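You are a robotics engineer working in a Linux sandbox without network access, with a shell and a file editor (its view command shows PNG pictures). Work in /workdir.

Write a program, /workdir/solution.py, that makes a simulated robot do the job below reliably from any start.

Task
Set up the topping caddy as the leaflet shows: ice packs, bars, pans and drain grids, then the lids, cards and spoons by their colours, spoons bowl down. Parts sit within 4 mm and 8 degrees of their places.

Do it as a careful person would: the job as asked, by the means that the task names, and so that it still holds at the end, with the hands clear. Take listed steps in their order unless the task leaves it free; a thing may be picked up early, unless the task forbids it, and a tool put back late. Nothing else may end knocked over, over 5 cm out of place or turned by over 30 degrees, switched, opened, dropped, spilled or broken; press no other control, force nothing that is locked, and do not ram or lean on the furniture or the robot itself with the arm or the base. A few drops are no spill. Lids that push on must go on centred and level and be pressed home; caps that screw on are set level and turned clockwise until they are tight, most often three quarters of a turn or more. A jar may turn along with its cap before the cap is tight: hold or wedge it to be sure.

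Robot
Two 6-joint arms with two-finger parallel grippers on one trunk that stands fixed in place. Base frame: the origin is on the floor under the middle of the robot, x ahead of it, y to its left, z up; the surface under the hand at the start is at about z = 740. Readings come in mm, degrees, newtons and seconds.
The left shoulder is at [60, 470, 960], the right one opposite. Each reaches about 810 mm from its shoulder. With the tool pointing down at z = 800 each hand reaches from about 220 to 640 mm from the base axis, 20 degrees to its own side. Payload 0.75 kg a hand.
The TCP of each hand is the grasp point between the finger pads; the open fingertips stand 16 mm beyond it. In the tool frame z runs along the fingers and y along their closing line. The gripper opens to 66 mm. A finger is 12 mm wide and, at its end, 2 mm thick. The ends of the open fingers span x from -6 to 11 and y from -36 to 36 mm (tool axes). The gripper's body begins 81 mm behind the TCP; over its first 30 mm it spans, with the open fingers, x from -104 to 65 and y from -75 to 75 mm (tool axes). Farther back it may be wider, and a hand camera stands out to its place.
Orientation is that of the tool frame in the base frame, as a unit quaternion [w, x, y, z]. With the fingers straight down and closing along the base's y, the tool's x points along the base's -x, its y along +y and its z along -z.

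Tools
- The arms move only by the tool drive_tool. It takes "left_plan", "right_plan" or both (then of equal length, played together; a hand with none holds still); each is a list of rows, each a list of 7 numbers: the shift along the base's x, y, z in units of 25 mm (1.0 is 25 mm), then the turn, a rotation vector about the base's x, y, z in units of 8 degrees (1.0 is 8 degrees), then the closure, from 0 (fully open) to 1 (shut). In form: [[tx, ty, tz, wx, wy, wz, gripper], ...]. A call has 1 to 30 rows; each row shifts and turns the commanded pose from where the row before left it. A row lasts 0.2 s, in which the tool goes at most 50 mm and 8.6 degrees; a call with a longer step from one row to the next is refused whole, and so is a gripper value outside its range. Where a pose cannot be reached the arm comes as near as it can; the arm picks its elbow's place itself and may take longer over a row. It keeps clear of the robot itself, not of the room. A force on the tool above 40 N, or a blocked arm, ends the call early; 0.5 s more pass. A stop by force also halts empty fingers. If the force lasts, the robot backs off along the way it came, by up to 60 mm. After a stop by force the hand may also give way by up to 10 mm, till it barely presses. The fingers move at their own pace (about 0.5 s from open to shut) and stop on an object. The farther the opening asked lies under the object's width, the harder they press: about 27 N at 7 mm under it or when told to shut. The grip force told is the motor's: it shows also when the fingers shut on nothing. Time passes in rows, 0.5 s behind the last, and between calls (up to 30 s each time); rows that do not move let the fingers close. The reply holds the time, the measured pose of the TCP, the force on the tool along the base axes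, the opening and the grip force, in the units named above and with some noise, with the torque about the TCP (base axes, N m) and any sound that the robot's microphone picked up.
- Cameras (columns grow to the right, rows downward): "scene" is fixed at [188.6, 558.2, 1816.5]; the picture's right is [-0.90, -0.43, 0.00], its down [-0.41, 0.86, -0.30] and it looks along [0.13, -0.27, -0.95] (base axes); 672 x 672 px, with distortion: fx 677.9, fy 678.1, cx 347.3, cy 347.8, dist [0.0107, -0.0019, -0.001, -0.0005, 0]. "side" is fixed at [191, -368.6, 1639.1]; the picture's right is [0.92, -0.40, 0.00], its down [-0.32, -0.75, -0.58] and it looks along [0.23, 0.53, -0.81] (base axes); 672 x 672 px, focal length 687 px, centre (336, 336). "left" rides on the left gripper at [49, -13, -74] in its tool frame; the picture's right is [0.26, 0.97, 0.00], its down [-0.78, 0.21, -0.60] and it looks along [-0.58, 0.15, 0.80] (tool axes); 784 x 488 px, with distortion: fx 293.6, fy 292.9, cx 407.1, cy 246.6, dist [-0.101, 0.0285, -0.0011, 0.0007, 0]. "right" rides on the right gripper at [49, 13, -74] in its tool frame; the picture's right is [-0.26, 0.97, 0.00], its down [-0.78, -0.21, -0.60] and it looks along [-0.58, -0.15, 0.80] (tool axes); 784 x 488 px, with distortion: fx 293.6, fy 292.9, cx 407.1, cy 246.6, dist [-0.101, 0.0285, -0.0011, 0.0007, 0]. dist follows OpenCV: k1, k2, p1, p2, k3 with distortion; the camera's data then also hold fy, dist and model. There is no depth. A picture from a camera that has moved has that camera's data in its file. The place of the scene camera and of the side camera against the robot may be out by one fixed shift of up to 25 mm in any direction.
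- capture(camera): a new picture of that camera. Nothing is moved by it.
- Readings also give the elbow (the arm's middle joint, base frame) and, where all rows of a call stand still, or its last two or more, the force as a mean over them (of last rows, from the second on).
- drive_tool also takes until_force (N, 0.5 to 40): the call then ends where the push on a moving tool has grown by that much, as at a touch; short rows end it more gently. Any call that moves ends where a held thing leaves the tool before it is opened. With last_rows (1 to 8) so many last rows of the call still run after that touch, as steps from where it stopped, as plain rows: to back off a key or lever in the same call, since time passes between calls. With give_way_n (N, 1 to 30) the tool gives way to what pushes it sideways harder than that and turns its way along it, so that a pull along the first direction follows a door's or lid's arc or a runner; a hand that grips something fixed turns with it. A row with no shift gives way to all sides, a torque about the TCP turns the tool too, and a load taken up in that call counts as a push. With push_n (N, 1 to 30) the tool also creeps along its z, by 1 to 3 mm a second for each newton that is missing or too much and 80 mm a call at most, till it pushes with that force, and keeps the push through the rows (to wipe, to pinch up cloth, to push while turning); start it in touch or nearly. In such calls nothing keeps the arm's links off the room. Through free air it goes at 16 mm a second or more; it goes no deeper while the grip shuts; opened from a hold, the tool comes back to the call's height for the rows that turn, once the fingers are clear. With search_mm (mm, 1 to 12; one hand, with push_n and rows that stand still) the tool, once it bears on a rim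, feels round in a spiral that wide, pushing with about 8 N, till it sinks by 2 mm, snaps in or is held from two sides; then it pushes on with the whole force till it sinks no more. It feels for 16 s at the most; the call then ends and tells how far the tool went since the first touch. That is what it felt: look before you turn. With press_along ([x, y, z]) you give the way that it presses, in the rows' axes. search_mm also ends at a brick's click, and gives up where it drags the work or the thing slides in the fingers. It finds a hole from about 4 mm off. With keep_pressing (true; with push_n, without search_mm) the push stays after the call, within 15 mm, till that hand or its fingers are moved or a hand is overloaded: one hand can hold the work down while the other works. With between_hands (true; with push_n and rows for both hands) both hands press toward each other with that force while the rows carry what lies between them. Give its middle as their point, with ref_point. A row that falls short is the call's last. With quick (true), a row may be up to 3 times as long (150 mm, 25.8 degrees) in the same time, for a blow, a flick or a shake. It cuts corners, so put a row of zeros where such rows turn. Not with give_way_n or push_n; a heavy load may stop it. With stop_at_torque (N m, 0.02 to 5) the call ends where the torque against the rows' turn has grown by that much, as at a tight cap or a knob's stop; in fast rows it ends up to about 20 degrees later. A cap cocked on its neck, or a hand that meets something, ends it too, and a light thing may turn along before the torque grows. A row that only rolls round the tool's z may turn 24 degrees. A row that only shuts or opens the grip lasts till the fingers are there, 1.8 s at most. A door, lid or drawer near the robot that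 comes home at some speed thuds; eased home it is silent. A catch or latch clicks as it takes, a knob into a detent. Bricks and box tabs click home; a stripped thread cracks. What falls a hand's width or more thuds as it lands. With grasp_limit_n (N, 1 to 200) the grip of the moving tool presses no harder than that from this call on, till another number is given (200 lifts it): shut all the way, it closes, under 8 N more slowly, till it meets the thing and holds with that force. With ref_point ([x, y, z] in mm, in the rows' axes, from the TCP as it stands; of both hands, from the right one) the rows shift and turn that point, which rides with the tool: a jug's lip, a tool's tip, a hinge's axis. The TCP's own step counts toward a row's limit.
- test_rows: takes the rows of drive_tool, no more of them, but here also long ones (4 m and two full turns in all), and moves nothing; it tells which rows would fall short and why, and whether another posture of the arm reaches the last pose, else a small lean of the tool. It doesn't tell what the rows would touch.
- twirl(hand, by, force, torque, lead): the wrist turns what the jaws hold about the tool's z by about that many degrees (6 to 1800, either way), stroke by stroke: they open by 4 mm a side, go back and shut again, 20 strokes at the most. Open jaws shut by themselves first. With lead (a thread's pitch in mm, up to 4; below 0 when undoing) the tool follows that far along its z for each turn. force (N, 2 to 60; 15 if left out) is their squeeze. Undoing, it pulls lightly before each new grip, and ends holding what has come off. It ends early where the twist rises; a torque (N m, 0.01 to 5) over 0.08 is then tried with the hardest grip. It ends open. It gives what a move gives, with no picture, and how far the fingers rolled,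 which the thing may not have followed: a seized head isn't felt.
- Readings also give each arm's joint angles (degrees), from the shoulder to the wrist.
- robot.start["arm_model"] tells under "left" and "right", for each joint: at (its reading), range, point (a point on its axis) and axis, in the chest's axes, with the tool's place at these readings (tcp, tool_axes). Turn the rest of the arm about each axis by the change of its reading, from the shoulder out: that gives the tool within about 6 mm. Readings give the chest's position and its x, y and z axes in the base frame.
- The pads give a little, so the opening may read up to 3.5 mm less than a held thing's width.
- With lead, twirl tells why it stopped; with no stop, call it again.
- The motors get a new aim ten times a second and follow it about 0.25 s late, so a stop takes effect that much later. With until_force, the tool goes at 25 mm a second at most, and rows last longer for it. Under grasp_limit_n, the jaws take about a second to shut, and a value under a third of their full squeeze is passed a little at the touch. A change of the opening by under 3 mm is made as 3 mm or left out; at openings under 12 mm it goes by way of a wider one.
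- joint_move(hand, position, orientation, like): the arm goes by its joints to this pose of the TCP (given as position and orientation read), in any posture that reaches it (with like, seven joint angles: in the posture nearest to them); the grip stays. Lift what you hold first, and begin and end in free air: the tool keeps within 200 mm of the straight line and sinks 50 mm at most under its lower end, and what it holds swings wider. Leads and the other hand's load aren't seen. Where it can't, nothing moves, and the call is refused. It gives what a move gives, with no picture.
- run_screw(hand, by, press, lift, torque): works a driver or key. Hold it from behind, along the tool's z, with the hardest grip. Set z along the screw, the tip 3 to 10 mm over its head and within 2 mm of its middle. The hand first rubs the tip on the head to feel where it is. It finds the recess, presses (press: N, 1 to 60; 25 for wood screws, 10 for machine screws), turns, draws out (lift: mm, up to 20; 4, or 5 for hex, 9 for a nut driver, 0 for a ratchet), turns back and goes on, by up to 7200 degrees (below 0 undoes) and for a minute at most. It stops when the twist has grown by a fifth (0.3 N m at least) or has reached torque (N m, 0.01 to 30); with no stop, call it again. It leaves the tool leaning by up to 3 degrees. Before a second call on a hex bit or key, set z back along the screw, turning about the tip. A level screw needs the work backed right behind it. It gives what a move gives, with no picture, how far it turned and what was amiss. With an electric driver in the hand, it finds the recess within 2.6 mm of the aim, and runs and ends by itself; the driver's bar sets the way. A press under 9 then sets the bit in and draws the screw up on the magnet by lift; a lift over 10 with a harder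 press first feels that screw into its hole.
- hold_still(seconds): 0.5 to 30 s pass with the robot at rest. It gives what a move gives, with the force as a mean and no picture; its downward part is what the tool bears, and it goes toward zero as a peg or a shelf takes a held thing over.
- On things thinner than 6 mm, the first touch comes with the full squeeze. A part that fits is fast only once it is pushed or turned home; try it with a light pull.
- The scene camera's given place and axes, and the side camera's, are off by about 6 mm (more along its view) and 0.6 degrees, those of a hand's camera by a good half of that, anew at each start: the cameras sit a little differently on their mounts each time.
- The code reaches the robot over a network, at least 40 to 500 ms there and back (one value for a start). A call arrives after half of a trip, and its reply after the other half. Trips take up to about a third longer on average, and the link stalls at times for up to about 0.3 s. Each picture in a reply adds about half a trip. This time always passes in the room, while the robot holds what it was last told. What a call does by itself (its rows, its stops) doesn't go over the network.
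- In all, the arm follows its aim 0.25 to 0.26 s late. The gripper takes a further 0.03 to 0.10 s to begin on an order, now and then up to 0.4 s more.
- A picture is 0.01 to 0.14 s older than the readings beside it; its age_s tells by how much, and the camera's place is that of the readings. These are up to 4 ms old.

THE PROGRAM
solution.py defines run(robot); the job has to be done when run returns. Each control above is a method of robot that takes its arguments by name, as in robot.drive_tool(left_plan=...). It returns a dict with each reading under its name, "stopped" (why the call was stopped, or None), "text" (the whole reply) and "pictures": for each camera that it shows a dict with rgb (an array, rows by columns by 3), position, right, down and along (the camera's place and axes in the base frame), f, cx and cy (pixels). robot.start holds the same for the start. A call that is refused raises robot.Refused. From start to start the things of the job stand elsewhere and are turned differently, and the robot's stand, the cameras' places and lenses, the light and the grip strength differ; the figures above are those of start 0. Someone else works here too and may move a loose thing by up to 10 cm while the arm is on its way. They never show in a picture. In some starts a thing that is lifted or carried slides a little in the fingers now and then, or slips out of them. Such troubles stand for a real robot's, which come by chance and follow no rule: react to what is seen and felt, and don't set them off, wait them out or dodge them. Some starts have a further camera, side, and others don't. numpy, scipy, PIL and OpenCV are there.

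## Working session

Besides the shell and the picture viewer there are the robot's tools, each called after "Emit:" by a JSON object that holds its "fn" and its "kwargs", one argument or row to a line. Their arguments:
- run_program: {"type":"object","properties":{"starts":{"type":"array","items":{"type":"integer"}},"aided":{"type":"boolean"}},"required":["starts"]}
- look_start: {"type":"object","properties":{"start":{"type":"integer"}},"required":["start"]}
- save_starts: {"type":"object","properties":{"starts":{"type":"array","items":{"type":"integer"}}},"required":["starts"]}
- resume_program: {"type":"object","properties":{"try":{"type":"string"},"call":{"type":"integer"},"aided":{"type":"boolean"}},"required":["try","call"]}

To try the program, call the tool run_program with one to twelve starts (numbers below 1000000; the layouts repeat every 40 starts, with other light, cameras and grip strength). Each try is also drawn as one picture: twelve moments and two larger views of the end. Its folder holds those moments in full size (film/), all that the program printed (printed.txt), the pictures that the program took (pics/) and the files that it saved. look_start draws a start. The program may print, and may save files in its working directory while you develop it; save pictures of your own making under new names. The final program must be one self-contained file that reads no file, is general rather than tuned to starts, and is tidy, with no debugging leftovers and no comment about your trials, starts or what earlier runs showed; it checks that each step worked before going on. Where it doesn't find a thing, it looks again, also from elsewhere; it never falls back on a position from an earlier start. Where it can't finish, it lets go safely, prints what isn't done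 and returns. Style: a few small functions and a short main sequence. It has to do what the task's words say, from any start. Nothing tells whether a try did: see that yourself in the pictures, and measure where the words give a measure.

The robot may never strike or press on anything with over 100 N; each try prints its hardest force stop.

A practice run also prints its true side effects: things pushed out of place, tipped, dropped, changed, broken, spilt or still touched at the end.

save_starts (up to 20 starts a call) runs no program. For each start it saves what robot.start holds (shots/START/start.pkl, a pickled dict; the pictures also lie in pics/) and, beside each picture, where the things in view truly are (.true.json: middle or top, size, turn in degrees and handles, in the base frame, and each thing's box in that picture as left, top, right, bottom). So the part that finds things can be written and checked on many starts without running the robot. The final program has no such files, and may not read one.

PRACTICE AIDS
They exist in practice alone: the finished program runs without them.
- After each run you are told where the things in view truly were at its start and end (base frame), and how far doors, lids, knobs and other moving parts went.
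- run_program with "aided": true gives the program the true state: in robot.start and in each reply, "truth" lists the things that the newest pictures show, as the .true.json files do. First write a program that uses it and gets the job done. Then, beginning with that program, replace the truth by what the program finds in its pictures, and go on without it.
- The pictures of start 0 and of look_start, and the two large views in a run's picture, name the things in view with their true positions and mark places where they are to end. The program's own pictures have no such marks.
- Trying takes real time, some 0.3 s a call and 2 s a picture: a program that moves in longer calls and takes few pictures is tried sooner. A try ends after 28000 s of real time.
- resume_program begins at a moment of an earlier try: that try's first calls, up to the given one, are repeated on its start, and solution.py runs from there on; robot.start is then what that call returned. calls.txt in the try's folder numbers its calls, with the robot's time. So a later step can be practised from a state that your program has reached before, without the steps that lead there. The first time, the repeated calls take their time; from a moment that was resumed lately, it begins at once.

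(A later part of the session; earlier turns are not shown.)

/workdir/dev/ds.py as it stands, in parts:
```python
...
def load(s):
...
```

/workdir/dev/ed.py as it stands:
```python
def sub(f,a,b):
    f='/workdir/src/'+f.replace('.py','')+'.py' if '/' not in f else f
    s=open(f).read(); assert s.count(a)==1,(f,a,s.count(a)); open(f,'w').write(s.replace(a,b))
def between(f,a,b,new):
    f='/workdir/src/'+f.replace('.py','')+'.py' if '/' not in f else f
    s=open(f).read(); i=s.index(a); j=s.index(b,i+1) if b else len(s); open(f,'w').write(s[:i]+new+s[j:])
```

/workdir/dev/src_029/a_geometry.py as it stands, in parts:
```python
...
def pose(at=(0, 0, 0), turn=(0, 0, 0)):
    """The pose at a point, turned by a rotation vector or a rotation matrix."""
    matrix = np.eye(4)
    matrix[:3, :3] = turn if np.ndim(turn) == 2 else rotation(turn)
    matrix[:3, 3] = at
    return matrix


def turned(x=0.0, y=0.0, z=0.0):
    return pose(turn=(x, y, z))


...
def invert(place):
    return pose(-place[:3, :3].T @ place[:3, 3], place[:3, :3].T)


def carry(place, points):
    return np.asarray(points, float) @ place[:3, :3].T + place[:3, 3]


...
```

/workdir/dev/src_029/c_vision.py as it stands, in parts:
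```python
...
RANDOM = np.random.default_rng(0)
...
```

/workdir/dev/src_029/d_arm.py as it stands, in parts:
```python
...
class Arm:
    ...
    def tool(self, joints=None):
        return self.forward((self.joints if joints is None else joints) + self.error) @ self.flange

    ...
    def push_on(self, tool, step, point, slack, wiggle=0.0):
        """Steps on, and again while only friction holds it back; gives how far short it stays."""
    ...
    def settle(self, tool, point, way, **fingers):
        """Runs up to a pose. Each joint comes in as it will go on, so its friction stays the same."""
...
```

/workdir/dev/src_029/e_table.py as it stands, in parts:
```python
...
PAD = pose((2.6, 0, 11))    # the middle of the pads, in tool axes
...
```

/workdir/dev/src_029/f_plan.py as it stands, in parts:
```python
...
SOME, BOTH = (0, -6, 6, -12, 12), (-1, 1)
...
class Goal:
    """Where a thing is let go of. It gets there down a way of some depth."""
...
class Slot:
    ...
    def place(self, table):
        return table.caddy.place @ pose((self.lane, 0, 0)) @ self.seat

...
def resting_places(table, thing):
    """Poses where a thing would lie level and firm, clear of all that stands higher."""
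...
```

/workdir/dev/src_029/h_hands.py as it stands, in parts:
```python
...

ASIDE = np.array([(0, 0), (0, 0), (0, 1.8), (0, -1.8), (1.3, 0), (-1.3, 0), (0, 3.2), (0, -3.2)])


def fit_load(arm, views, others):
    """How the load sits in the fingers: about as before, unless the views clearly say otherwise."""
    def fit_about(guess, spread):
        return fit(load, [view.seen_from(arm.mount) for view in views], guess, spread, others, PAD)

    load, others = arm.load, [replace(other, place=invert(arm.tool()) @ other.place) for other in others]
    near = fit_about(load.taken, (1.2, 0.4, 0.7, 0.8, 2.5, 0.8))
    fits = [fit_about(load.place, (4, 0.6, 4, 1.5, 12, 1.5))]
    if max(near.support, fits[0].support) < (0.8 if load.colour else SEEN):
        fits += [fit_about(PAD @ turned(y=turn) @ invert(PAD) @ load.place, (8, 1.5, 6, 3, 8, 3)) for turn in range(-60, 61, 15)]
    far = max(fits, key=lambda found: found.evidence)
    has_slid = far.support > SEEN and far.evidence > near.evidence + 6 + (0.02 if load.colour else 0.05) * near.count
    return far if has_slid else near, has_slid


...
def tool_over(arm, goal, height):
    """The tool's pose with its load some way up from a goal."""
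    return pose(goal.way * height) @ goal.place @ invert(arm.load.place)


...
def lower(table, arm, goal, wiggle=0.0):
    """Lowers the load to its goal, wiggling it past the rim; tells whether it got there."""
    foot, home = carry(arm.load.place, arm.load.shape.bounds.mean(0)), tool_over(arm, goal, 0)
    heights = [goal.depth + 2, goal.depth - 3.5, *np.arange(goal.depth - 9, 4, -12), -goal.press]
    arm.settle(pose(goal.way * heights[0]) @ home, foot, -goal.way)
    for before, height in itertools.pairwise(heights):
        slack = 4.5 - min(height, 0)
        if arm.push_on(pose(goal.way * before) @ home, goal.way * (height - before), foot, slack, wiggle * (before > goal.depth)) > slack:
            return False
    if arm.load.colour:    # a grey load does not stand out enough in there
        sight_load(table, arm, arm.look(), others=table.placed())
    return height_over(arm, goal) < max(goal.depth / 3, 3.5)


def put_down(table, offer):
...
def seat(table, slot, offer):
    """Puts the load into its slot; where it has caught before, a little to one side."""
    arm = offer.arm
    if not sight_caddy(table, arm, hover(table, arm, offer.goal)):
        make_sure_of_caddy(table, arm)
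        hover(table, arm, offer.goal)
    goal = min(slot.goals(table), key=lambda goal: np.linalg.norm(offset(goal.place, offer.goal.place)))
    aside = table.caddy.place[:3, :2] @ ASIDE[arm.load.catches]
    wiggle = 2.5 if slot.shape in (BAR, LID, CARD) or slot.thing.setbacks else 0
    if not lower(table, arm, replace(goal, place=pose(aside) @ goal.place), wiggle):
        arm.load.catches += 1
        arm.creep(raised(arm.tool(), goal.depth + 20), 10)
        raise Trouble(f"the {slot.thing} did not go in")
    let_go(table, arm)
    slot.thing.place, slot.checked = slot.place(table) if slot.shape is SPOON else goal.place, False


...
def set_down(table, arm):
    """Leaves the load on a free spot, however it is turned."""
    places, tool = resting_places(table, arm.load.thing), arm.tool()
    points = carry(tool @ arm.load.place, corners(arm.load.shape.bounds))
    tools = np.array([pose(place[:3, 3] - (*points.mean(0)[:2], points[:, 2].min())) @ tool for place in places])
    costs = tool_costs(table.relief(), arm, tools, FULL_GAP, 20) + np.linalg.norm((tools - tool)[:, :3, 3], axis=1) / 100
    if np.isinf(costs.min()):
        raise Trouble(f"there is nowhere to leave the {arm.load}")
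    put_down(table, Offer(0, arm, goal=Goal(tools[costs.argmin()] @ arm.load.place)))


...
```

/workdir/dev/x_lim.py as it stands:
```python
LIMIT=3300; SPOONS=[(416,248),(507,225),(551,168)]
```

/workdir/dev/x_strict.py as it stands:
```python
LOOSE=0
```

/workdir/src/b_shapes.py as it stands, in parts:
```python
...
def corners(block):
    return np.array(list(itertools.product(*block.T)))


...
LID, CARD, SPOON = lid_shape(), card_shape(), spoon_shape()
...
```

```bash
cd /workdir; cat src/e_table* src/f_plan*; grep -E "PRINT|set_down|seek$|seek |nudge|hand_over" runs/029_start186/log.txt | cut -c1-120 | head -40
```

```text
# ---------------------------------------------------------------- what stands on the table

MAP_CORNER, MAP_SIZE = np.array([0, -800]), (1700, 1000)
STAND_FRONT, STAND_TOP = 195, 835    # the robot's own stand
PAD = pose((2.6, 0, 11))    # the middle of the pads, in tool axes


def outline_points(vertices, step):
    """Points along all the lines between some vertices."""
    lines = [line(a, b, step)[:, :3] for a, b in itertools.combinations(vertices, 2)]
    return np.vstack([vertices, *lines])


FINGER_POINTS = np.vstack([outline_points(FINGER_PIECES[0], 12), *FINGER_PIECES[1:]])
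BODY_POINTS = np.array([(x, y, -81) for x in np.linspace(-104, 65, 9) for y in np.linspace(-75, 75, 9)
                        if abs(x) < 45 or abs(y) < 40]
                       + [(x, y, z) for x in (35, 65) for y in (-30, 0, 30) for z in (-66, -111)]
                       + [(-104, y, -150) for y in (-40, 0, 40)]
                       + [(x, y, -HAND) for x in (-30, 30) for y in (-30, 30)])


def hand_points(gap, load=None):
    """Points on a gripper and on what it holds, in tool axes."""
    points = [*both_fingers(FINGER_POINTS, gap), BODY_POINTS]
    if load:
        points.append(carry(load.place, outline_points(corners(load.shape.bounds), 15)))
    return np.vstack(points)


def heights_at(relief, points):
    cells = np.clip(np.rint(points[..., :2] - MAP_CORNER), 0, (MAP_SIZE[1] - 1, MAP_SIZE[0] - 1)).astype(int)
    return relief[cells[..., 1], cells[..., 0]]


def clearance(relief, tools, points):
    """How far above the relief points stay that ride on a tool, or on each of many."""
    points = points @ np.swapaxes(tools[..., :3, :3], -1, -2) + tools[..., None, :3, 3]
    return (points[..., 2] - heights_at(relief, points)).min(-1)


def levelled(place, height):
    return pose((*place[:2, 3], height), (0, 0, yaw_of(place)))


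def overlap(a, b):
    """The share of the smaller thing's footprint that lies on the other's."""
    def footprint(thing):
        return cv2.convexHull(carry(thing.place, corners(thing.shape.bounds))[:, :2].astype(np.float32))
    a, b = footprint(a), footprint(b)
    return cv2.intersectConvexConvex(a, b)[0] / min(cv2.contourArea(a), cv2.contourArea(b))


class Table:
    """The things whose places are known."""

    def __init__(self):
        self.caddy = Thing(CADDY)
        self.things = [self.caddy]
        self.draws = []    # the steps by which the hands have moved the caddy

    def placed(self, *but):
        return [thing for thing in self.things if thing.place is not None and thing not in but]

    def of_kind(self, shape, colour=None):
        return [thing for thing in self.things if thing.shape is shape and thing.colour == colour]

    def contents(self):
        """What is in the caddy, or on it."""
        def is_inside(thing):
            middle = carry(invert(self.caddy.place) @ thing.place, thing.shape.bounds.mean(0))
            return (abs(middle - CADDY.bounds.mean(0))[:2] < (122, 101)).all()
        return [thing for thing in self.placed(self.caddy) if is_inside(thing)]

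    def move_caddy(self, place):
        """Takes a new pose for the caddy and all that is in it."""
        change = place @ invert(self.caddy.place)
        for thing in self.contents():
            thing.place = change @ thing.place
        self.caddy.place = place

    def extent(self):
        """The part of the table that the trays and the caddy span: rows x and y."""
        points = np.vstack([carry(thing.place, corners(thing.shape.bounds))
                            for thing in self.placed() if thing.shape in (TRAY, CADDY)])
        return np.array([points.min(0), points.max(0)]).T[:2]

    def relief(self, margin=0, *but):
        """The height of the highest thing within a margin of each square mm."""
        relief = np.full(MAP_SIZE, TABLE, np.float32)
        places = [(thing, thing.lost_at if thing.place is None else thing.place) for thing in self.things if thing not in but]
        blocks = [carry(place, corners(block)) for thing, place in places if place is not None for block in thing.shape.blocks]
        for block in sorted(blocks, key=lambda block: block[:, 2].max()):
            hull = cv2.convexHull(np.rint(16 * (block[:, :2] - MAP_CORNER)).astype(np.int32))
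            cv2.fillConvexPoly(relief, hull, float(block[:, 2].max()), shift=4)
        if self.of_kind(TRAY):    # the leaflet leans back behind the middle of the table
            x, y = (corner + np.arange(size) for corner, size in zip(MAP_CORNER, MAP_SIZE[::-1]))
            foot = max(carry(thing.place, corners(thing.shape.bounds))[:, 0].max() for thing in self.placed()) + 25
            foot += 150 * (abs(y - self.extent()[1].mean()) > 290)
            np.maximum(relief, TABLE + 2.5 * (np.float32(x) - np.float32(foot)[:, None]), out=relief)
        else:
            np.maximum(relief, TABLE + 90, out=relief)
        relief[:, :STAND_FRONT - MAP_CORNER[0]] = STAND_TOP
        return cv2.dilate(relief, np.ones((2 * margin + 1,) * 2, np.uint8)) if margin else relief


def route(table, arm, goal):
    """Joints that lead up, across and down to a posture, clear of all that is known. A load is kept low."""
    relief = np.maximum(table.relief(15), TABLE + (30 if arm.load else 40))
    points, ends = hand_points(max(arm.gap, arm.opening), arm.load), (arm.tool(), arm.tool(goal))
    levels = min(tool[2, 3] for tool in ends) + np.arange(0, 300, 15)
    up, down = (np.array([arm.nearest_joints(raised(tool, max(level - tool[2, 3], 0))) for level in levels]) for tool in ends)
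    columns = np.linspace(up, down, 3 + int(abs(up - down)[:8].max() / 3))
    clear = np.array([clearance(relief, np.array([arm.tool(joints) for joints in column]), points) > 20 for column in columns])
    lowest, index = np.where(clear.any(1), clear.argmax(1), len(levels) - 1), np.arange(len(columns))
    chosen = (lowest - bool(arm.load) * abs(index[:, None] - index)).max(1)
    return np.vstack([up[:chosen[0]], columns[index, chosen], down[:chosen[-1]][::-1], goal])


def travel(table, arm, goal, **options):
    arm.follow(route(table, arm, goal), **options)


def park(table, arm):
    goal = arm.joints_for(arm.over(np.sign(arm.shoulder[1]) * 10, 280, 240))
    if abs(goal - arm.joints).max() > 8:
        travel(table, arm, goal)


ATTITUDES = np.array([turned(roll, -lean) @ turned(z=spin) @ DOWN for lean in range(-30, 61, 10)
                      for roll in range(-45, 46, 15) for spin in range(-180, 180, 20)])


def viewpoints(table, arm, target, distance, like):
    """Postures that look at a point, each from another side, and their costs.

    The cheapest come first: those at about a distance, with the tool turned like a given pose.
    """
    sight = arm.mount[:3, :3] @ unit(np.array([0, -0.35, 1]))
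    extra = np.repeat([0, 30, 60, 100, 150, 220], len(ATTITUDES))
    tools = np.tile(turned(z=arm.bearing(target)) @ ATTITUDES, (6, 1, 1))
    aimed = arm.mount[:3, 3] + (distance + extra)[:, None] * sight
    tools[:, :3, 3] = target - np.einsum("nij,nj->ni", tools[:, :3, :3], aimed)
    joints = arm.joints_for(tools)
    turn = np.degrees(np.arccos(np.clip((tools[:, :3, :3] * like[:3, :3]).sum((1, 2)) / 2 - 0.5, -1, 1)))
    costs = strain(joints) + extra / 40 + turn / 40
    order = np.argsort(costs)[:min(np.isfinite(costs).sum(), 1500)]
    order = order[clearance(table.relief(15), tools[order], hand_points(FULL_GAP, arm.load)[::2]) > 22]
    if not len(order):
        raise Trouble(f"the {arm.side} hand cannot look at {target.round()}")
    sides = np.rint((tools[order, :3, :3] @ sight)[:, :2] / 0.25)
    order = order[np.sort(np.unique(sides, axis=0, return_index=True)[1])]
    return joints[order], costs[order]


def look_from(table, arm, joints):
    travel(table, arm, joints, first=None if arm.load else FULL_GAP)
    return arm.look()


def look_toward(table, arm, target, distance, lean, roll, spin):
    """Takes a picture of a point, with the tool turned about as asked."""
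    like = turned(z=arm.bearing(target)) @ turned(roll, -lean) @ turned(z=spin) @ DOWN
    return look_from(table, arm, viewpoints(table, arm, target, distance, like)[0][0])


# ---------------------------------------------------------------- grasps and places

@dataclass(eq=False)
class Grasp:
    held: np.ndarray            # the tool in the thing's axes once the jaws have squared it up
    width: float
    cost: float = 0.0
    tools: np.ndarray = None    # the tool, more or less askew, as the fingers shut
    skews: np.ndarray = None    # what each of these costs

    @property
    def opening(self):
        return min(self.width + 11, FULL_GAP)


def grasps(pinches, width, shifts=(0,), most_lean=40, rolls=(0,), twists=(0,), cost=0, blind=0):
    """Ways to pinch a thing. A pinch has z along the fingers and y along their closing line.

    Shifts go toward the camera's side, so that it sees the thing's end; the first is the best.
    Blind is the cost of a lean that hides the thing behind the fingers.
    """
    skews = list(itertools.product(rolls, twists))
    turns = np.array([turned(z=twist) @ turned(x=roll) for roll, twist in skews])
    found, costs = [], (np.array(skews) ** 2).sum(1) / 50
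    for pinch, flip, shift, lean in itertools.product(pinches, (0, 180), shifts, range(-most_lean, most_lean + 1, 5)):
        middle, tip = pinch @ turned(z=flip) @ pose((shift, 0, 0)), turned(y=lean) @ invert(PAD)
        price = cost + (lean / 25) ** 2 + abs(shift - shifts[0]) / 15 + blind * (lean > 5)
        found.append(Grasp(middle @ tip, width, price, middle @ turns @ tip, costs))
    return found


def across_x(*point, swing=0):
    return pose(point, (0, 0, 90)) @ DOWN @ turned(y=swing)


def across_y(*point, swing=0):
    return pose(point) @ DOWN @ turned(y=swing)


SOME, BOTH = (0, -6, 6, -12, 12), (-1, 1)
SPOON_END, CARD_FACES = pose((0, 46, 5), (90, 0, 0)), [across_x(0, 0, 20, swing=s * 90) for s in BOTH]
GRASPS = {    # those with a cost are for things that have fallen over
    ICE: grasps([across_x(0, 0, 12)], 50, (6, -12, 22, -30, 34), 45, SOME, (0, -10, 10, -20, 20))
    + grasps([pose((s * 15, 0, 10), (0, s * 90, 0)) @ across_x(0, 0, 0) for s in BOTH], 20, cost=3),
    BAR: grasps([across_x(0, 0, 8.5)], 12, (18, 5, 30, 42, 54), 40, SOME),
    PAN: grasps([across_y(0, s * 56.15, 47.3) for s in BOTH], 2.7, (0,), 45, SOME)
    + grasps([across_x(s * 33.65, 0, 47.3) for s in BOTH], 2.7, (0, -25, 25), 55, cost=2)
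    + grasps([across_x(0, 0, 14, swing=180)], 59, cost=3),
    GRID: grasps([across_y(0, 0, 19)], 5, (0,), 50, SOME, (0, -10, 10))
    + grasps([across_x(0, 0, 4.5, swing=swing) for swing in (0, 180)], 49, (0, -25, 25), cost=3),
    LID: grasps([across_x(0, 0, 21)], 12, (11, 0, -11), 50, SOME)
    + grasps([across_y(0, 0, 21)], 40, most_lean=50, cost=3)
    + grasps([across_x(0, 0, 1.5, swing=180)], 62, (0, -25, 25), 15, cost=3),
    CARD: grasps([across_y(0, 0, 30)], 3, (0, -15, 15), 55, (*SOME, -18, 18))
    + grasps([across_y(0, 0, 6, swing=180), *(across_y(s * 19, 0, 9, swing=s * 90) for s in BOTH)], 3, most_lean=55, cost=3)
    + grasps([face @ pose((0, 0, -2.8)) for face in CARD_FACES], 50, (-8, 8), 60, cost=3)
    + grasps([face @ pose((0, 0, -4.4)) for face in CARD_FACES], 50, (-8, 8), 60, cost=5)
    + grasps([face @ pose((0, 0, -3.4), (0, 0, 90)) for face in CARD_FACES], 40, (-12, 12), 60, cost=5),
    SPOON: grasps([across_x(0, -5, 6.5), across_x(0, -5, 3, swing=180)], 12, (0, -15, 15), 35, SOME)
    + grasps([SPOON_END], 5, most_lean=65, cost=0.2, blind=1)
    + grasps([SPOON_END @ turned(z=90)], 12, most_lean=65, blind=1)}
CADDY_GRASPS = grasps([across_x(lane, 79, 65) for lane in LANES.values()], 35, most_lean=0, rolls=SOME)


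@dataclass(eq=False)
class Goal:
    """Where a thing is let go of. It gets there down a way of some depth."""
    place: np.ndarray
    depth: float = 5.0
    way: np.ndarray = field(default_factory=UP.copy)
    cost: float = 0.0
    press: float = 1.5    # how far beyond it the hand aims


HOVER = 22    # how far above the way in a load is looked at
CARD_LEANS = {(0, 0): 0, (6, 0): 0, (12, 0): 8, (17, 0): 10, (0, 4): 2, (6, 4): 2}    # and how far up it then stays


def spoon_seat(foot, lean):
    """A spoon in its sheath, with its foot some way out from the middle and leaning outward."""
    return pose((0, 74.1 + foot, 12), (-lean, 0, 0)) @ pose((0, 0, 62.5), (90, 0, 0)) @ pose((0, 0, -4.5))


@dataclass(eq=False)
class Slot:
    """A place in the caddy, and the thing that has been chosen for it."""
    shape: Shape
    lane: float
    seat: np.ndarray
    depth: float
    colour: str = None
    pan: "Slot" = None      # the slot of the pan that it goes in or on
    thing: Thing = None
    checked: bool = False   # whether it has been looked at since it was filled,
    done: bool = False      # and found well

    def place(self, table):
        return table.caddy.place @ pose((self.lane, 0, 0)) @ self.seat

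    def error(self, table):
        """How far the middle of the thing is from its place, and how it is turned."""
        middle, place = pose(self.shape.bounds.mean(0)), self.place(table)
        return min((offset(place @ middle, self.thing.place @ turned(z=turn) @ middle) for turn in self.shape.turns),
                   key=lambda error: abs(error[5]))

    def goals(self, table):
        """The ways in. A lid or a grid comes in where its pan is, and a card may go in leaning.

        A spoon stays upright if the back of its bowl bears on the sheath.
        """
        place = self.place(table)
        x, y, *_, yaw = self.pan.error(table) if self.pan else (0, -3.6 * (self.shape is SPOON), 0)
        way = table.caddy.place[:3, :3] @ unit(np.array([x, y, self.depth]))
        if self.shape is SPOON:
            return [Goal(place @ invert(self.seat) @ spoon_seat(-y, -1.5), self.depth, way, press=4)]
        if self.shape is not CARD:
            return [Goal(place @ turned(z=turn + yaw), self.depth, way) for turn in self.shape.turns]
        leans = {(a * x, b * y): high for (x, y), high in CARD_LEANS.items() for a in BOTH for b in BOTH}
        places = [(place @ turned(z=turn) @ pose((0, 0, 8 + high / 2), (x, y, 0)) @ pose((0, 0, high / 2 - 8)), x, y, high)
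                  for turn in self.shape.turns for (x, y), high in leans.items()]
        return [Goal(place, self.depth - high, place[:3, 2] if x else UP, abs(x) / 4 + abs(y)) for place, x, y, high in places]


def all_slots():
    """The places that the leaflet shows, in the order of its steps."""
    pans = [Slot(PAN, lane, pose((0, 0, 34)), 36) for lane in LANES.values()]
    return [*(Slot(ICE, lane, pose((0, 0, 12)), 58, "blue") for lane in (-50, 50)),
            *(Slot(BAR, lane, pose((0, 0, 58)), 12) for lane in (-38, 38)),
            *pans,
            *(Slot(GRID, pan.lane, pose((0, 0, 37)), 36, None, pan) for pan in pans),
            *(Slot(LID, pan.lane, pose((0, 0, 76)), 8, colour, pan) for colour, pan in zip(LANES, pans)),
            *(Slot(CARD, lane, pose((0, -96.1, 12)), 14, colour) for colour, lane in LANES.items()),
            *(Slot(SPOON, lane, spoon_seat(1, 0), 58, colour) for colour, lane in LANES.items())]


def resting_places(table, thing):
    """Poses where a thing would lie level and firm, clear of all that stands higher."""
    relief, half = table.relief(0, thing), thing.shape.bounds[1, :2]
    highest, firm = cv2.dilate(relief, np.ones((9, 9), np.uint8)), cv2.erode(relief, np.ones((4, 4), np.uint8))
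    floor, area = level_grid(np.c_[-half, half + 1], 0, 3).reshape(-1, 3), table.extent()
    angles = np.radians(np.arange(0, 360, 45))
    sides, places = (floor[:, :2] / half) @ [np.cos(angles), np.sin(angles)] > 0.45, []
    for yaw, middles in itertools.product(range(0, 180, 15), level_grid(area - ((0, 60), (0, 0)), 0, 10)):
        points = middles[:, None] + carry(turned(z=yaw), floor)
        top = heights_at(highest, points).max(1)
        rests = ((heights_at(firm, points) > top[:, None] - 1.2) @ sides).all(1) & (points[..., 0] > area[0, 0]).all(1)
        places += [pose((x, y, z), (0, 0, yaw + turn)) for (x, y, _), z in zip(middles[rests], top[rests])
                   for turn in (0, 180) if z < TABLE + 90]
    return np.array(places).reshape(-1, 4, 4)


# ---------------------------------------------------------------- planning

@dataclass(eq=False)
class Offer:
    """An arm with a grasp, what it costs so far, and where it is to be used."""
    cost: float
    arm: Arm = None
    grasp: Grasp = None
    tool: np.ndarray = None     # the tool in the thing's axes as the fingers shut
    goal: Goal = None
    step: str = "seat"          # what is done at the goal
    taker: "Offer" = None


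def cheapest(offers):
    return min(offers, key=lambda offer: offer.cost, default=Offer(np.inf))


def possible(offers):
    return sorted((offer for offer in offers if np.isfinite(offer.cost)), key=lambda offer: offer.cost)


def tool_costs(relief, arm, tools, opening, lift):
    """What tool poses cost an arm that must also rise by lift and back away from them."""
    costs = strain(arm.joints_for(np.array([tools, raised(tools, lift), backed(tools, 55)]))).max(0)
    reached = np.isfinite(costs)
    if reached.any():
        shut = both_fingers(FINGER_POINTS, max(opening - 11, 0))
        room = clearance(relief, tools[reached], np.vstack([hand_points(opening), *shut]))
        costs[reached] += np.where(room < -1.5, np.inf, 2.5 * np.exp(-np.maximum(room, -2) / 2.5))
    return costs


def ways_to_take(table, arms, thing):
    """The grasps that reach a thing. After setbacks, others than the best get their turn."""
    relief, offers = table.relief(0, thing), []
    for arm, grasp in itertools.product(arms, GRASPS.get(thing.shape, CADDY_GRASPS)):
        costs = tool_costs(relief, arm, thing.place @ grasp.tools, grasp.opening, 20) + grasp.skews
        whim = RANDOM.uniform(0, thing.setbacks)
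        offers.append(Offer(costs.min() + grasp.cost + whim, arm, grasp, grasp.tools[costs.argmin()]))
    return possible(offers)


def grips(arms, shape):
    """All the ways to hold a kind of thing."""
    return possible(Offer(grasp.cost, arm, grasp, grasp.held) for arm in arms for grasp in GRASPS[shape])


def ways_to_seat(table, slot, offers):
    goals, relief, seated = slot.goals(table), table.relief(0, slot.thing), []
    places, prices = np.array([goal.place for goal in goals]), [goal.cost for goal in goals]
    rim = carry(table.caddy.place, CADDY.marks[::4, :3])
    for offer in offers:
        tools = places @ offer.grasp.held
        costs = tool_costs(relief, offer.arm, tools, offer.grasp.opening, slot.depth + 10) + prices
        costs += 25 * (slot.shape is CARD and offer.grasp.width > 10)    # held by its edges, it seldom goes in
        for reached in np.flatnonzero(np.isfinite(costs)):
            costs[reached] += 2.5 * np.exp(-offer.arm.sees(raised(tools[reached], slot.depth + HOVER), rim).mean() / 0.08)
        seated.append(replace(offer, cost=offer.cost + costs.min(), goal=goals[costs.argmin()]))
    return possible(seated)


def relay(table, thing, givers, takers):
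    """The best way to put a thing down where a hand that can seat it may take it."""
    if thing.shape in (CARD, SPOON) or not takers:
        return Offer(np.inf)
    places, relief = resting_places(table, thing), table.relief(0, thing)
    near = [np.min([np.linalg.norm(places[:, :2, 3] - offer.arm.shoulder[:2], axis=1) for offer in offers], 0)
            for offers in (givers, takers)]
    places = places[np.maximum(*near) < 720]
    places = places[RANDOM.permutation(len(places))[:500]]
    if not len(places):
        return Offer(np.inf)
    give, take = (np.array([offer.cost + tool_costs(relief, offer.arm, places @ offer.grasp.held, offer.grasp.opening, 20)
                            for offer in offers[:150]]) for offers in (givers, takers))
    costs = 3 + give.min(0) + take.min(0) + 3 * (places[:, 2, 3] > TRAY_FLOOR + 2)
    costs += np.maximum(410 - places[:, 0, 3], 0) / 30    # away from the table's edge
    best = costs.argmin()
    return replace(givers[give[:, best].argmin()], cost=costs[best], goal=Goal(places[best]), step="put down")


def hands_apart(first, second):
    """How near two grippers come to each other on one thing."""
    a, b = (carry(grasp.held, hand_points(grasp.opening)) for grasp in (first, second))
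    return cdist(a, b).min()


@functools.cache
def held_out(arm):
    """Tool poses between the two arms that are easy for one of them, and their costs."""
    turns = np.array([turned(z=yaw) @ turned(y=-lean) @ turned(z=spin) @ DOWN
                      for yaw in range(0, 360, 20) for lean in range(10, 111, 20) for spin in range(0, 360, 20)])
    tools = np.vstack([pose((x, y, TABLE + z)) @ turns for x in (390, 440, 490) for y in (-130, -40, 50) for z in (100, 150, 210)])
    costs = strain(arm.joints_for(np.array([tools, backed(tools, 70)]))).max(0) + (tools[:, 2, 3] - TABLE) / 100
    return tools[costs < 4], costs[costs < 4]


def apart(giver, taker):
    """How far to its own side each hand waits before they meet."""
    return 70 * unit(giver.shoulder - taker.shoulder)


def meeting(relief, thing, giver, taker):
    """Where one hand can best hold out a thing for the other."""
    tools, costs = held_out(giver.arm)
    places = tools @ invert(giver.grasp.held)
    tools = places @ taker.grasp.held
    costs = costs + strain(taker.arm.joints_for(np.array([tools, backed(tools, 70)]))).max(0)
    costs += RANDOM.uniform(0, thing.setbacks, len(costs))
    order = np.argsort(costs)[:300]
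    costs, places = costs[order], places[order]
    for offer, other in ((giver, taker), (taker, giver)):
        hand = carry(offer.grasp.held, np.vstack([hand_points(FULL_GAP)[::3], BODY_POINTS[::3] - 70 * UP]))
        points = np.vstack([outline_points(corners(thing.shape.bounds), 25), hand])
        room = clearance(relief, np.array([places, pose(apart(offer.arm, other.arm)) @ places]), points).min(0)
        costs[room < 22] = np.inf
    return replace(giver, cost=costs.min(), goal=Goal(places[costs.argmin()]), step="hand over", taker=taker)


def passing(table, thing, givers, takers):
    """The best way to pass a thing from one hand to the other in the air."""
    relief, offers = table.relief(15, thing), []
    pairs = [(giver, taker) for giver in givers[:40] for taker in takers[:150] if giver.arm is not taker.arm]
    for giver, taker in sorted(pairs, key=lambda pair: pair[0].cost + pair[1].cost)[:1500]:
        cost, room = 4 + giver.cost + taker.cost, hands_apart(giver.grasp, taker.grasp)
        if len(offers) == 80 or cost + 2.5 > cheapest(offers).cost:
            break
        if room > 12:
            offers.append(meeting(relief, thing, giver, taker))
            offers[-1].cost += cost + 40 / room
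    return cheapest(offers)


def plan(table, arms, slot, givers):
    """The best next step toward its slot for a thing that a hand holds, or may take."""
    best = cheapest(ways_to_seat(table, slot, givers))
    if best.cost > 6 and givers:
        takers = ways_to_seat(table, slot, grips(arms, slot.shape))
        best = cheapest([best, relay(table, slot.thing, givers, takers), passing(table, slot.thing, givers, takers)])
        if best.cost > 24:    # it may go to the other hand and come back
            between = [replace(grip, cost=grip.cost + 8) for grip in grips(arms, slot.shape) if any(
                grip.arm is not taker.arm and hands_apart(grip.grasp, taker.grasp) > 13 for taker in takers[:4])]
            best = cheapest([best, passing(table, slot.thing, givers, between)])
    return best
 439  659 c287  PRINT the pan does not sit right
 467  712 c313  PRINT the pan does not sit right
 590  924 c421  PRINT the drain grid does not sit right
 736 1177 c543  PRINT the yellow card did not go in
 748 1198 c553  PRINT the yellow card did not go in
 751 1198 c553  hand_over 
 781 1238 c568  hand_over 
 796 1263 c578  PRINT the left arm did not get through: out of reach
 802 1273 c580  PRINT the left arm is held up
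 807 1277 c581  hand_over 
 848 1337 c605  PRINT the yellow card did not go in
 861 1357 c614  PRINT the yellow card did not go in
 875 1374 c621  PRINT the yellow card did not go in
 889 1394 c630  PRINT the yellow card did not go in
 907 1414 c639  PRINT the yellow card did not go in
 919 1432 c646  PRINT the yellow card did not go in
 921 1434 c648  PRINT the yellow card has slid in the fingers
 934 1453 c656  PRINT the yellow card did not go in
 935 1455 c658  PRINT the yellow card has slid in the fingers
 952 1476 c668  PRINT the yellow card did not go in
 952 1476 c668  set_down 
 980 1516 c687  PRINT the yellow card is not where it was
 980 1516 c687  seek 
1036 1595 c716  hand_over 
1063 1636 c731  hand_over 
1180 1850 c827  hand_over 
1219 1922 c862  PRINT the yellow spoon does not sit right
1251 1990 c896  hand_over 
1299 2094 c944  hand_over 
1349 2184 c988  PRINT the red lid does not sit right
1404 2285 c1038  PRINT the caddy is set up
```

```bash
cd /workdir/dev; cat ed.py; cat build.py; python - <<'E'
from ed import *
sub('h_hands','''        fits += [fit_about(PAD @ turned(y=turn) @ invert(PAD) @ load.place, (8, 1.5, 6, 3, 8, 3)) for turn in range(-60, 61, 15)]''','''        turns = range(-30, 31, 15) if others else range(-60, 61, 15)
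        fits += [fit_about(PAD @ turned(y=turn) @ invert(PAD) @ load.place, (8, 1.5, 6, 3, 8, 3)) for turn in turns]''')
sub('h_hands','''    places, tool = resting_places(table, arm.load.thing), arm.tool()
    points = carry(tool @ arm.load.place, corners(arm.load.shape.bounds))
''','''    places, tool = RANDOM.permutation(resting_places(table, arm.load.thing))[:3000], arm.tool()
    points = carry(tool @ arm.load.place, corners(arm.load.shape.bounds))
''')
E
cd /workdir; python dev/build.py x_log.py x_strict.py x_guard.py x_lim.py; cd dev; time timeout 280 python sim.py 1 -xx_log.py -xx_strict.py 2>&1 | tail -5
```

```text
def sub(f,a,b):
    f='/workdir/src/'+f.replace('.py','')+'.py' if '/' not in f else f
    s=open(f).read(); assert s.count(a)==1,(f,a,s.count(a)); open(f,'w').write(s.replace(a,b))
def between(f,a,b,new):
    f='/workdir/src/'+f.replace('.py','')+'.py' if '/' not in f else f
    s=open(f).read(); i=s.index(a); j=s.index(b,i+1) if b else len(s); open(f,'w').write(s[:i]+new+s[j:])
import glob,sys
s=''.join(open(f).read() for f in sorted(glob.glob('/workdir/src/[a-y]_*.py')))
for f in sys.argv[1:]: s+='\n\n'+open('/workdir/dev/'+f).read()
open('/workdir/solution.py','w').write(s); print(len(s.splitlines()),'lines')
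2388 lines
1 40 41 37 37 20 20 21 20 20 39 18 18 19 19 19 19 35 36 36 calls 516 65s {} {}
real	1m5.578s
user	1m5.067s
sys	0m0.584s
```

```bash
cd /workdir/dev; rm -rf src_030a; cp -r ../src src_030a; python - <<'E'
from ed import *
sub('f_plan','''    press: float = 1.5    # how far beyond it the hand aims
''','''    press: float = 1.5    # how far beyond it the hand aims
    lead: np.ndarray = 0  # toward the corner that goes in first
''')
sub('f_plan','''CARD_LEANS = {(0, 0): 0, (6, 0): 0, (12, 0): 8, (17, 0): 10, (0, 4): 2, (6, 4): 2}    # and how far up it then stays
''','''CARD_WAYS = ((0, 9, 0), (6, 9, 0), (12, 0, 8), (17, 0, 10))    # lean, tilt, and how far up it then stays


def card_goal(place, depth, lean, tilt, high):
    """A card that leans in its slot, or is tilted so that it goes in by one corner. Let go, it drops level."""
    leaning, side = place @ pose((0, 0, 8 + high / 2), (lean, 0, 0)) @ pose((0, 0, high / 2 - 8)), np.sign(tilt)
    tilted = leaning @ pose((24 * side, 0, 0), (0, tilt, 0)) @ pose((-25 * side, 0, 0))
    return Goal(tilted, depth - high, leaning[:3, 2], abs(lean) / 4, lead=side * place[:3, 0])
''')
between('f_plan','''        leans = {(a * x''','''

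def all_slots''','''        ways = {(a * lean, b * tilt, high) for lean, tilt, high in CARD_WAYS for a in BOTH for b in BOTH}
        return [card_goal(place @ turned(z=turn), self.depth, *way) for turn in self.shape.turns for way in ways]
''')
sub('f_plan','''A lid or a grid comes in where its pan is, and a card may go in leaning.
''','''A lid or a grid comes in where its pan is.
''')
between('h_hands','''    """Lowers the load to its goal''','''    if arm.load.colour:    # a grey''','''    """Lowers the load to its goal, wiggling it past the rim; tells whether it got there.

    A corner that leads is drawn to the end of the slot, so that the other one comes clear.
    """
    foot, home = carry(arm.load.place, arm.load.shape.bounds.mean(0)), tool_over(arm, goal, 0)
    heights = [goal.depth + 2, goal.depth - 3.5, *np.arange(goal.depth - 9, 4, -12), -goal.press]
    spots = [goal.way * height + goal.lead * np.interp(goal.depth - height, *CORNER_PATH) for height in heights]
    arm.settle(pose(spots[0]) @ home, foot, -goal.way)
    for (before, spot), height in zip(itertools.pairwise(spots), heights[1:]):
        slack = 4.5 - min(height, 0)
        if arm.push_on(pose(before) @ home, spot - before, foot, slack, wiggle * (before is spots[0])) > slack:
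            return False
''')
sub('h_hands','''(0, 3.2), (0, -3.2)])
''','''(0, 3.2), (0, -3.2)])
CORNER_PATH = (0, 3.5, 9, 14), (-1.8, -0.5, 2.3, 0)    # depths, and how far a leading corner is then to its side
''')
sub('h_hands','slot.place(table) if slot.shape is SPOON else goal.place, False','slot.place(table) if slot.shape in (CARD, SPOON) else goal.place, False')
E
cat > x_cards.py <<'E'
ONLY=('card',)
E
cat cs.py; cat hv.py; cd /workdir; python dev/build.py x_log.py x_strict.py x_guard.py x_lim.py; cd dev; time timeout 280 python sim.py 1 -xx_log.py -xx_strict.py 2>&1 | tail -5; cd ..; python dev/build.py x_log.py x_strict.py x_cards.py x_only.py x_guard.py x_lim.py; grep -n "CARD = " -A6 src/b_shapes.py
```

```text
"""cs.py kind RUN... : every try at seating a kind"""
import sys,glob,re,numpy as np
kind=sys.argv[1]; first=[];alls=[]
for run in sys.argv[2:]:
  for d in sorted(glob.glob(f'/workdir/runs/{run}*')):
    L=[re.sub(r' +',' ',re.sub(r'^ *\d+ +\d+ ','',l)).replace('[ ','[').replace('array','').replace('np.float64','') for l in open(d+'/log.txt').read().splitlines()]
    n=0
    for i,l in enumerate(L):
        if ' FILL ' in l: n=0
        if "'LOWER'" in l and kind in l:
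            j=max(k for k in range(i) if L[k].endswith(' lower ')); 
            pl=[x for x in L[:j] if "'PLAN'" in x][-1]
            if "'seat'" not in pl: continue
            yaw=float(re.search(r"\(\[([^\]]*)\]\)",pl)[1].split(',')[-1])
            c,s=np.cos(np.radians(yaw)),np.sin(np.radians(yaw))
            ms=[np.array(re.search(r'miss \[([^\]]*)\]',x)[1].split(),float) for x in L[j:i] if 'go_on' in x]
            F=[np.array(re.search(r'F \[([^\]]*)\]',x)[1].split(),float) for x in L[j:i] if 'go_on' in x]
            ms=[np.array([c*m[0]+s*m[1],-s*m[0]+c*m[1],m[2]]) for m in ms]
            ok='True' in l.split("'true'")[0]; h=re.search(r'\(([-\d.]+)\), .true',l)[1]
            (first if n==0 else alls).append(ok)
            if not ok or '-v' in sys.argv: print(d[-7:],L[i].split()[0],l.split("'")[3][:6],n,'ok' if ok else 'NO',h,pl.split("'")[5][0],'yaw%4.0f'%yaw,' '.join('(%.1f %.1f %.0f)'%tuple(m) for m in ms[1:4]),'Fz%.0f'%F[-1][2],l.split("'true', ")[1].replace("'yaw', ",'').replace("'tilt', ",'')[1:-2])
            n+=1
print('first',sum(first),len(first),'later',sum(alls),len(alls))
"""hv.py RUN...: truth of the load at hover against the slot, by kind (first tries)"""
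import sys,glob,re,numpy as np,collections
for kind in ('ice','bar','pan','grid','lid','card','spoon'):
    ok=collections.Counter()
    for run in sys.argv[1:]:
      for d in sorted(glob.glob(f'/workdir/runs/{run}*')):
        n=0
        for l in open(d+'/log.txt'):
            if ' FILL ' in l: n=0
            if "'PLAN'" in l: seat="'seat'" in l
            if "'LOWER'" in l and kind in l.split("'")[3] and seat:
                ok[min(n,1),'True' in l.split("'true'")[0]]+=1; n+=1
    print(kind,'first',ok[0,True],'/',ok[0,True]+ok[0,False],'later',ok[1,True],'/',ok[1,True]+ok[1,False])
2399 lines
1 40 41 37 37 20 20 21 20 20 39 18 18 19 19 19 19 35 36 36 calls 516 67s {} {}
2406 lines
real	1m8.300s
user	1m7.802s
sys	0m0.233s
```

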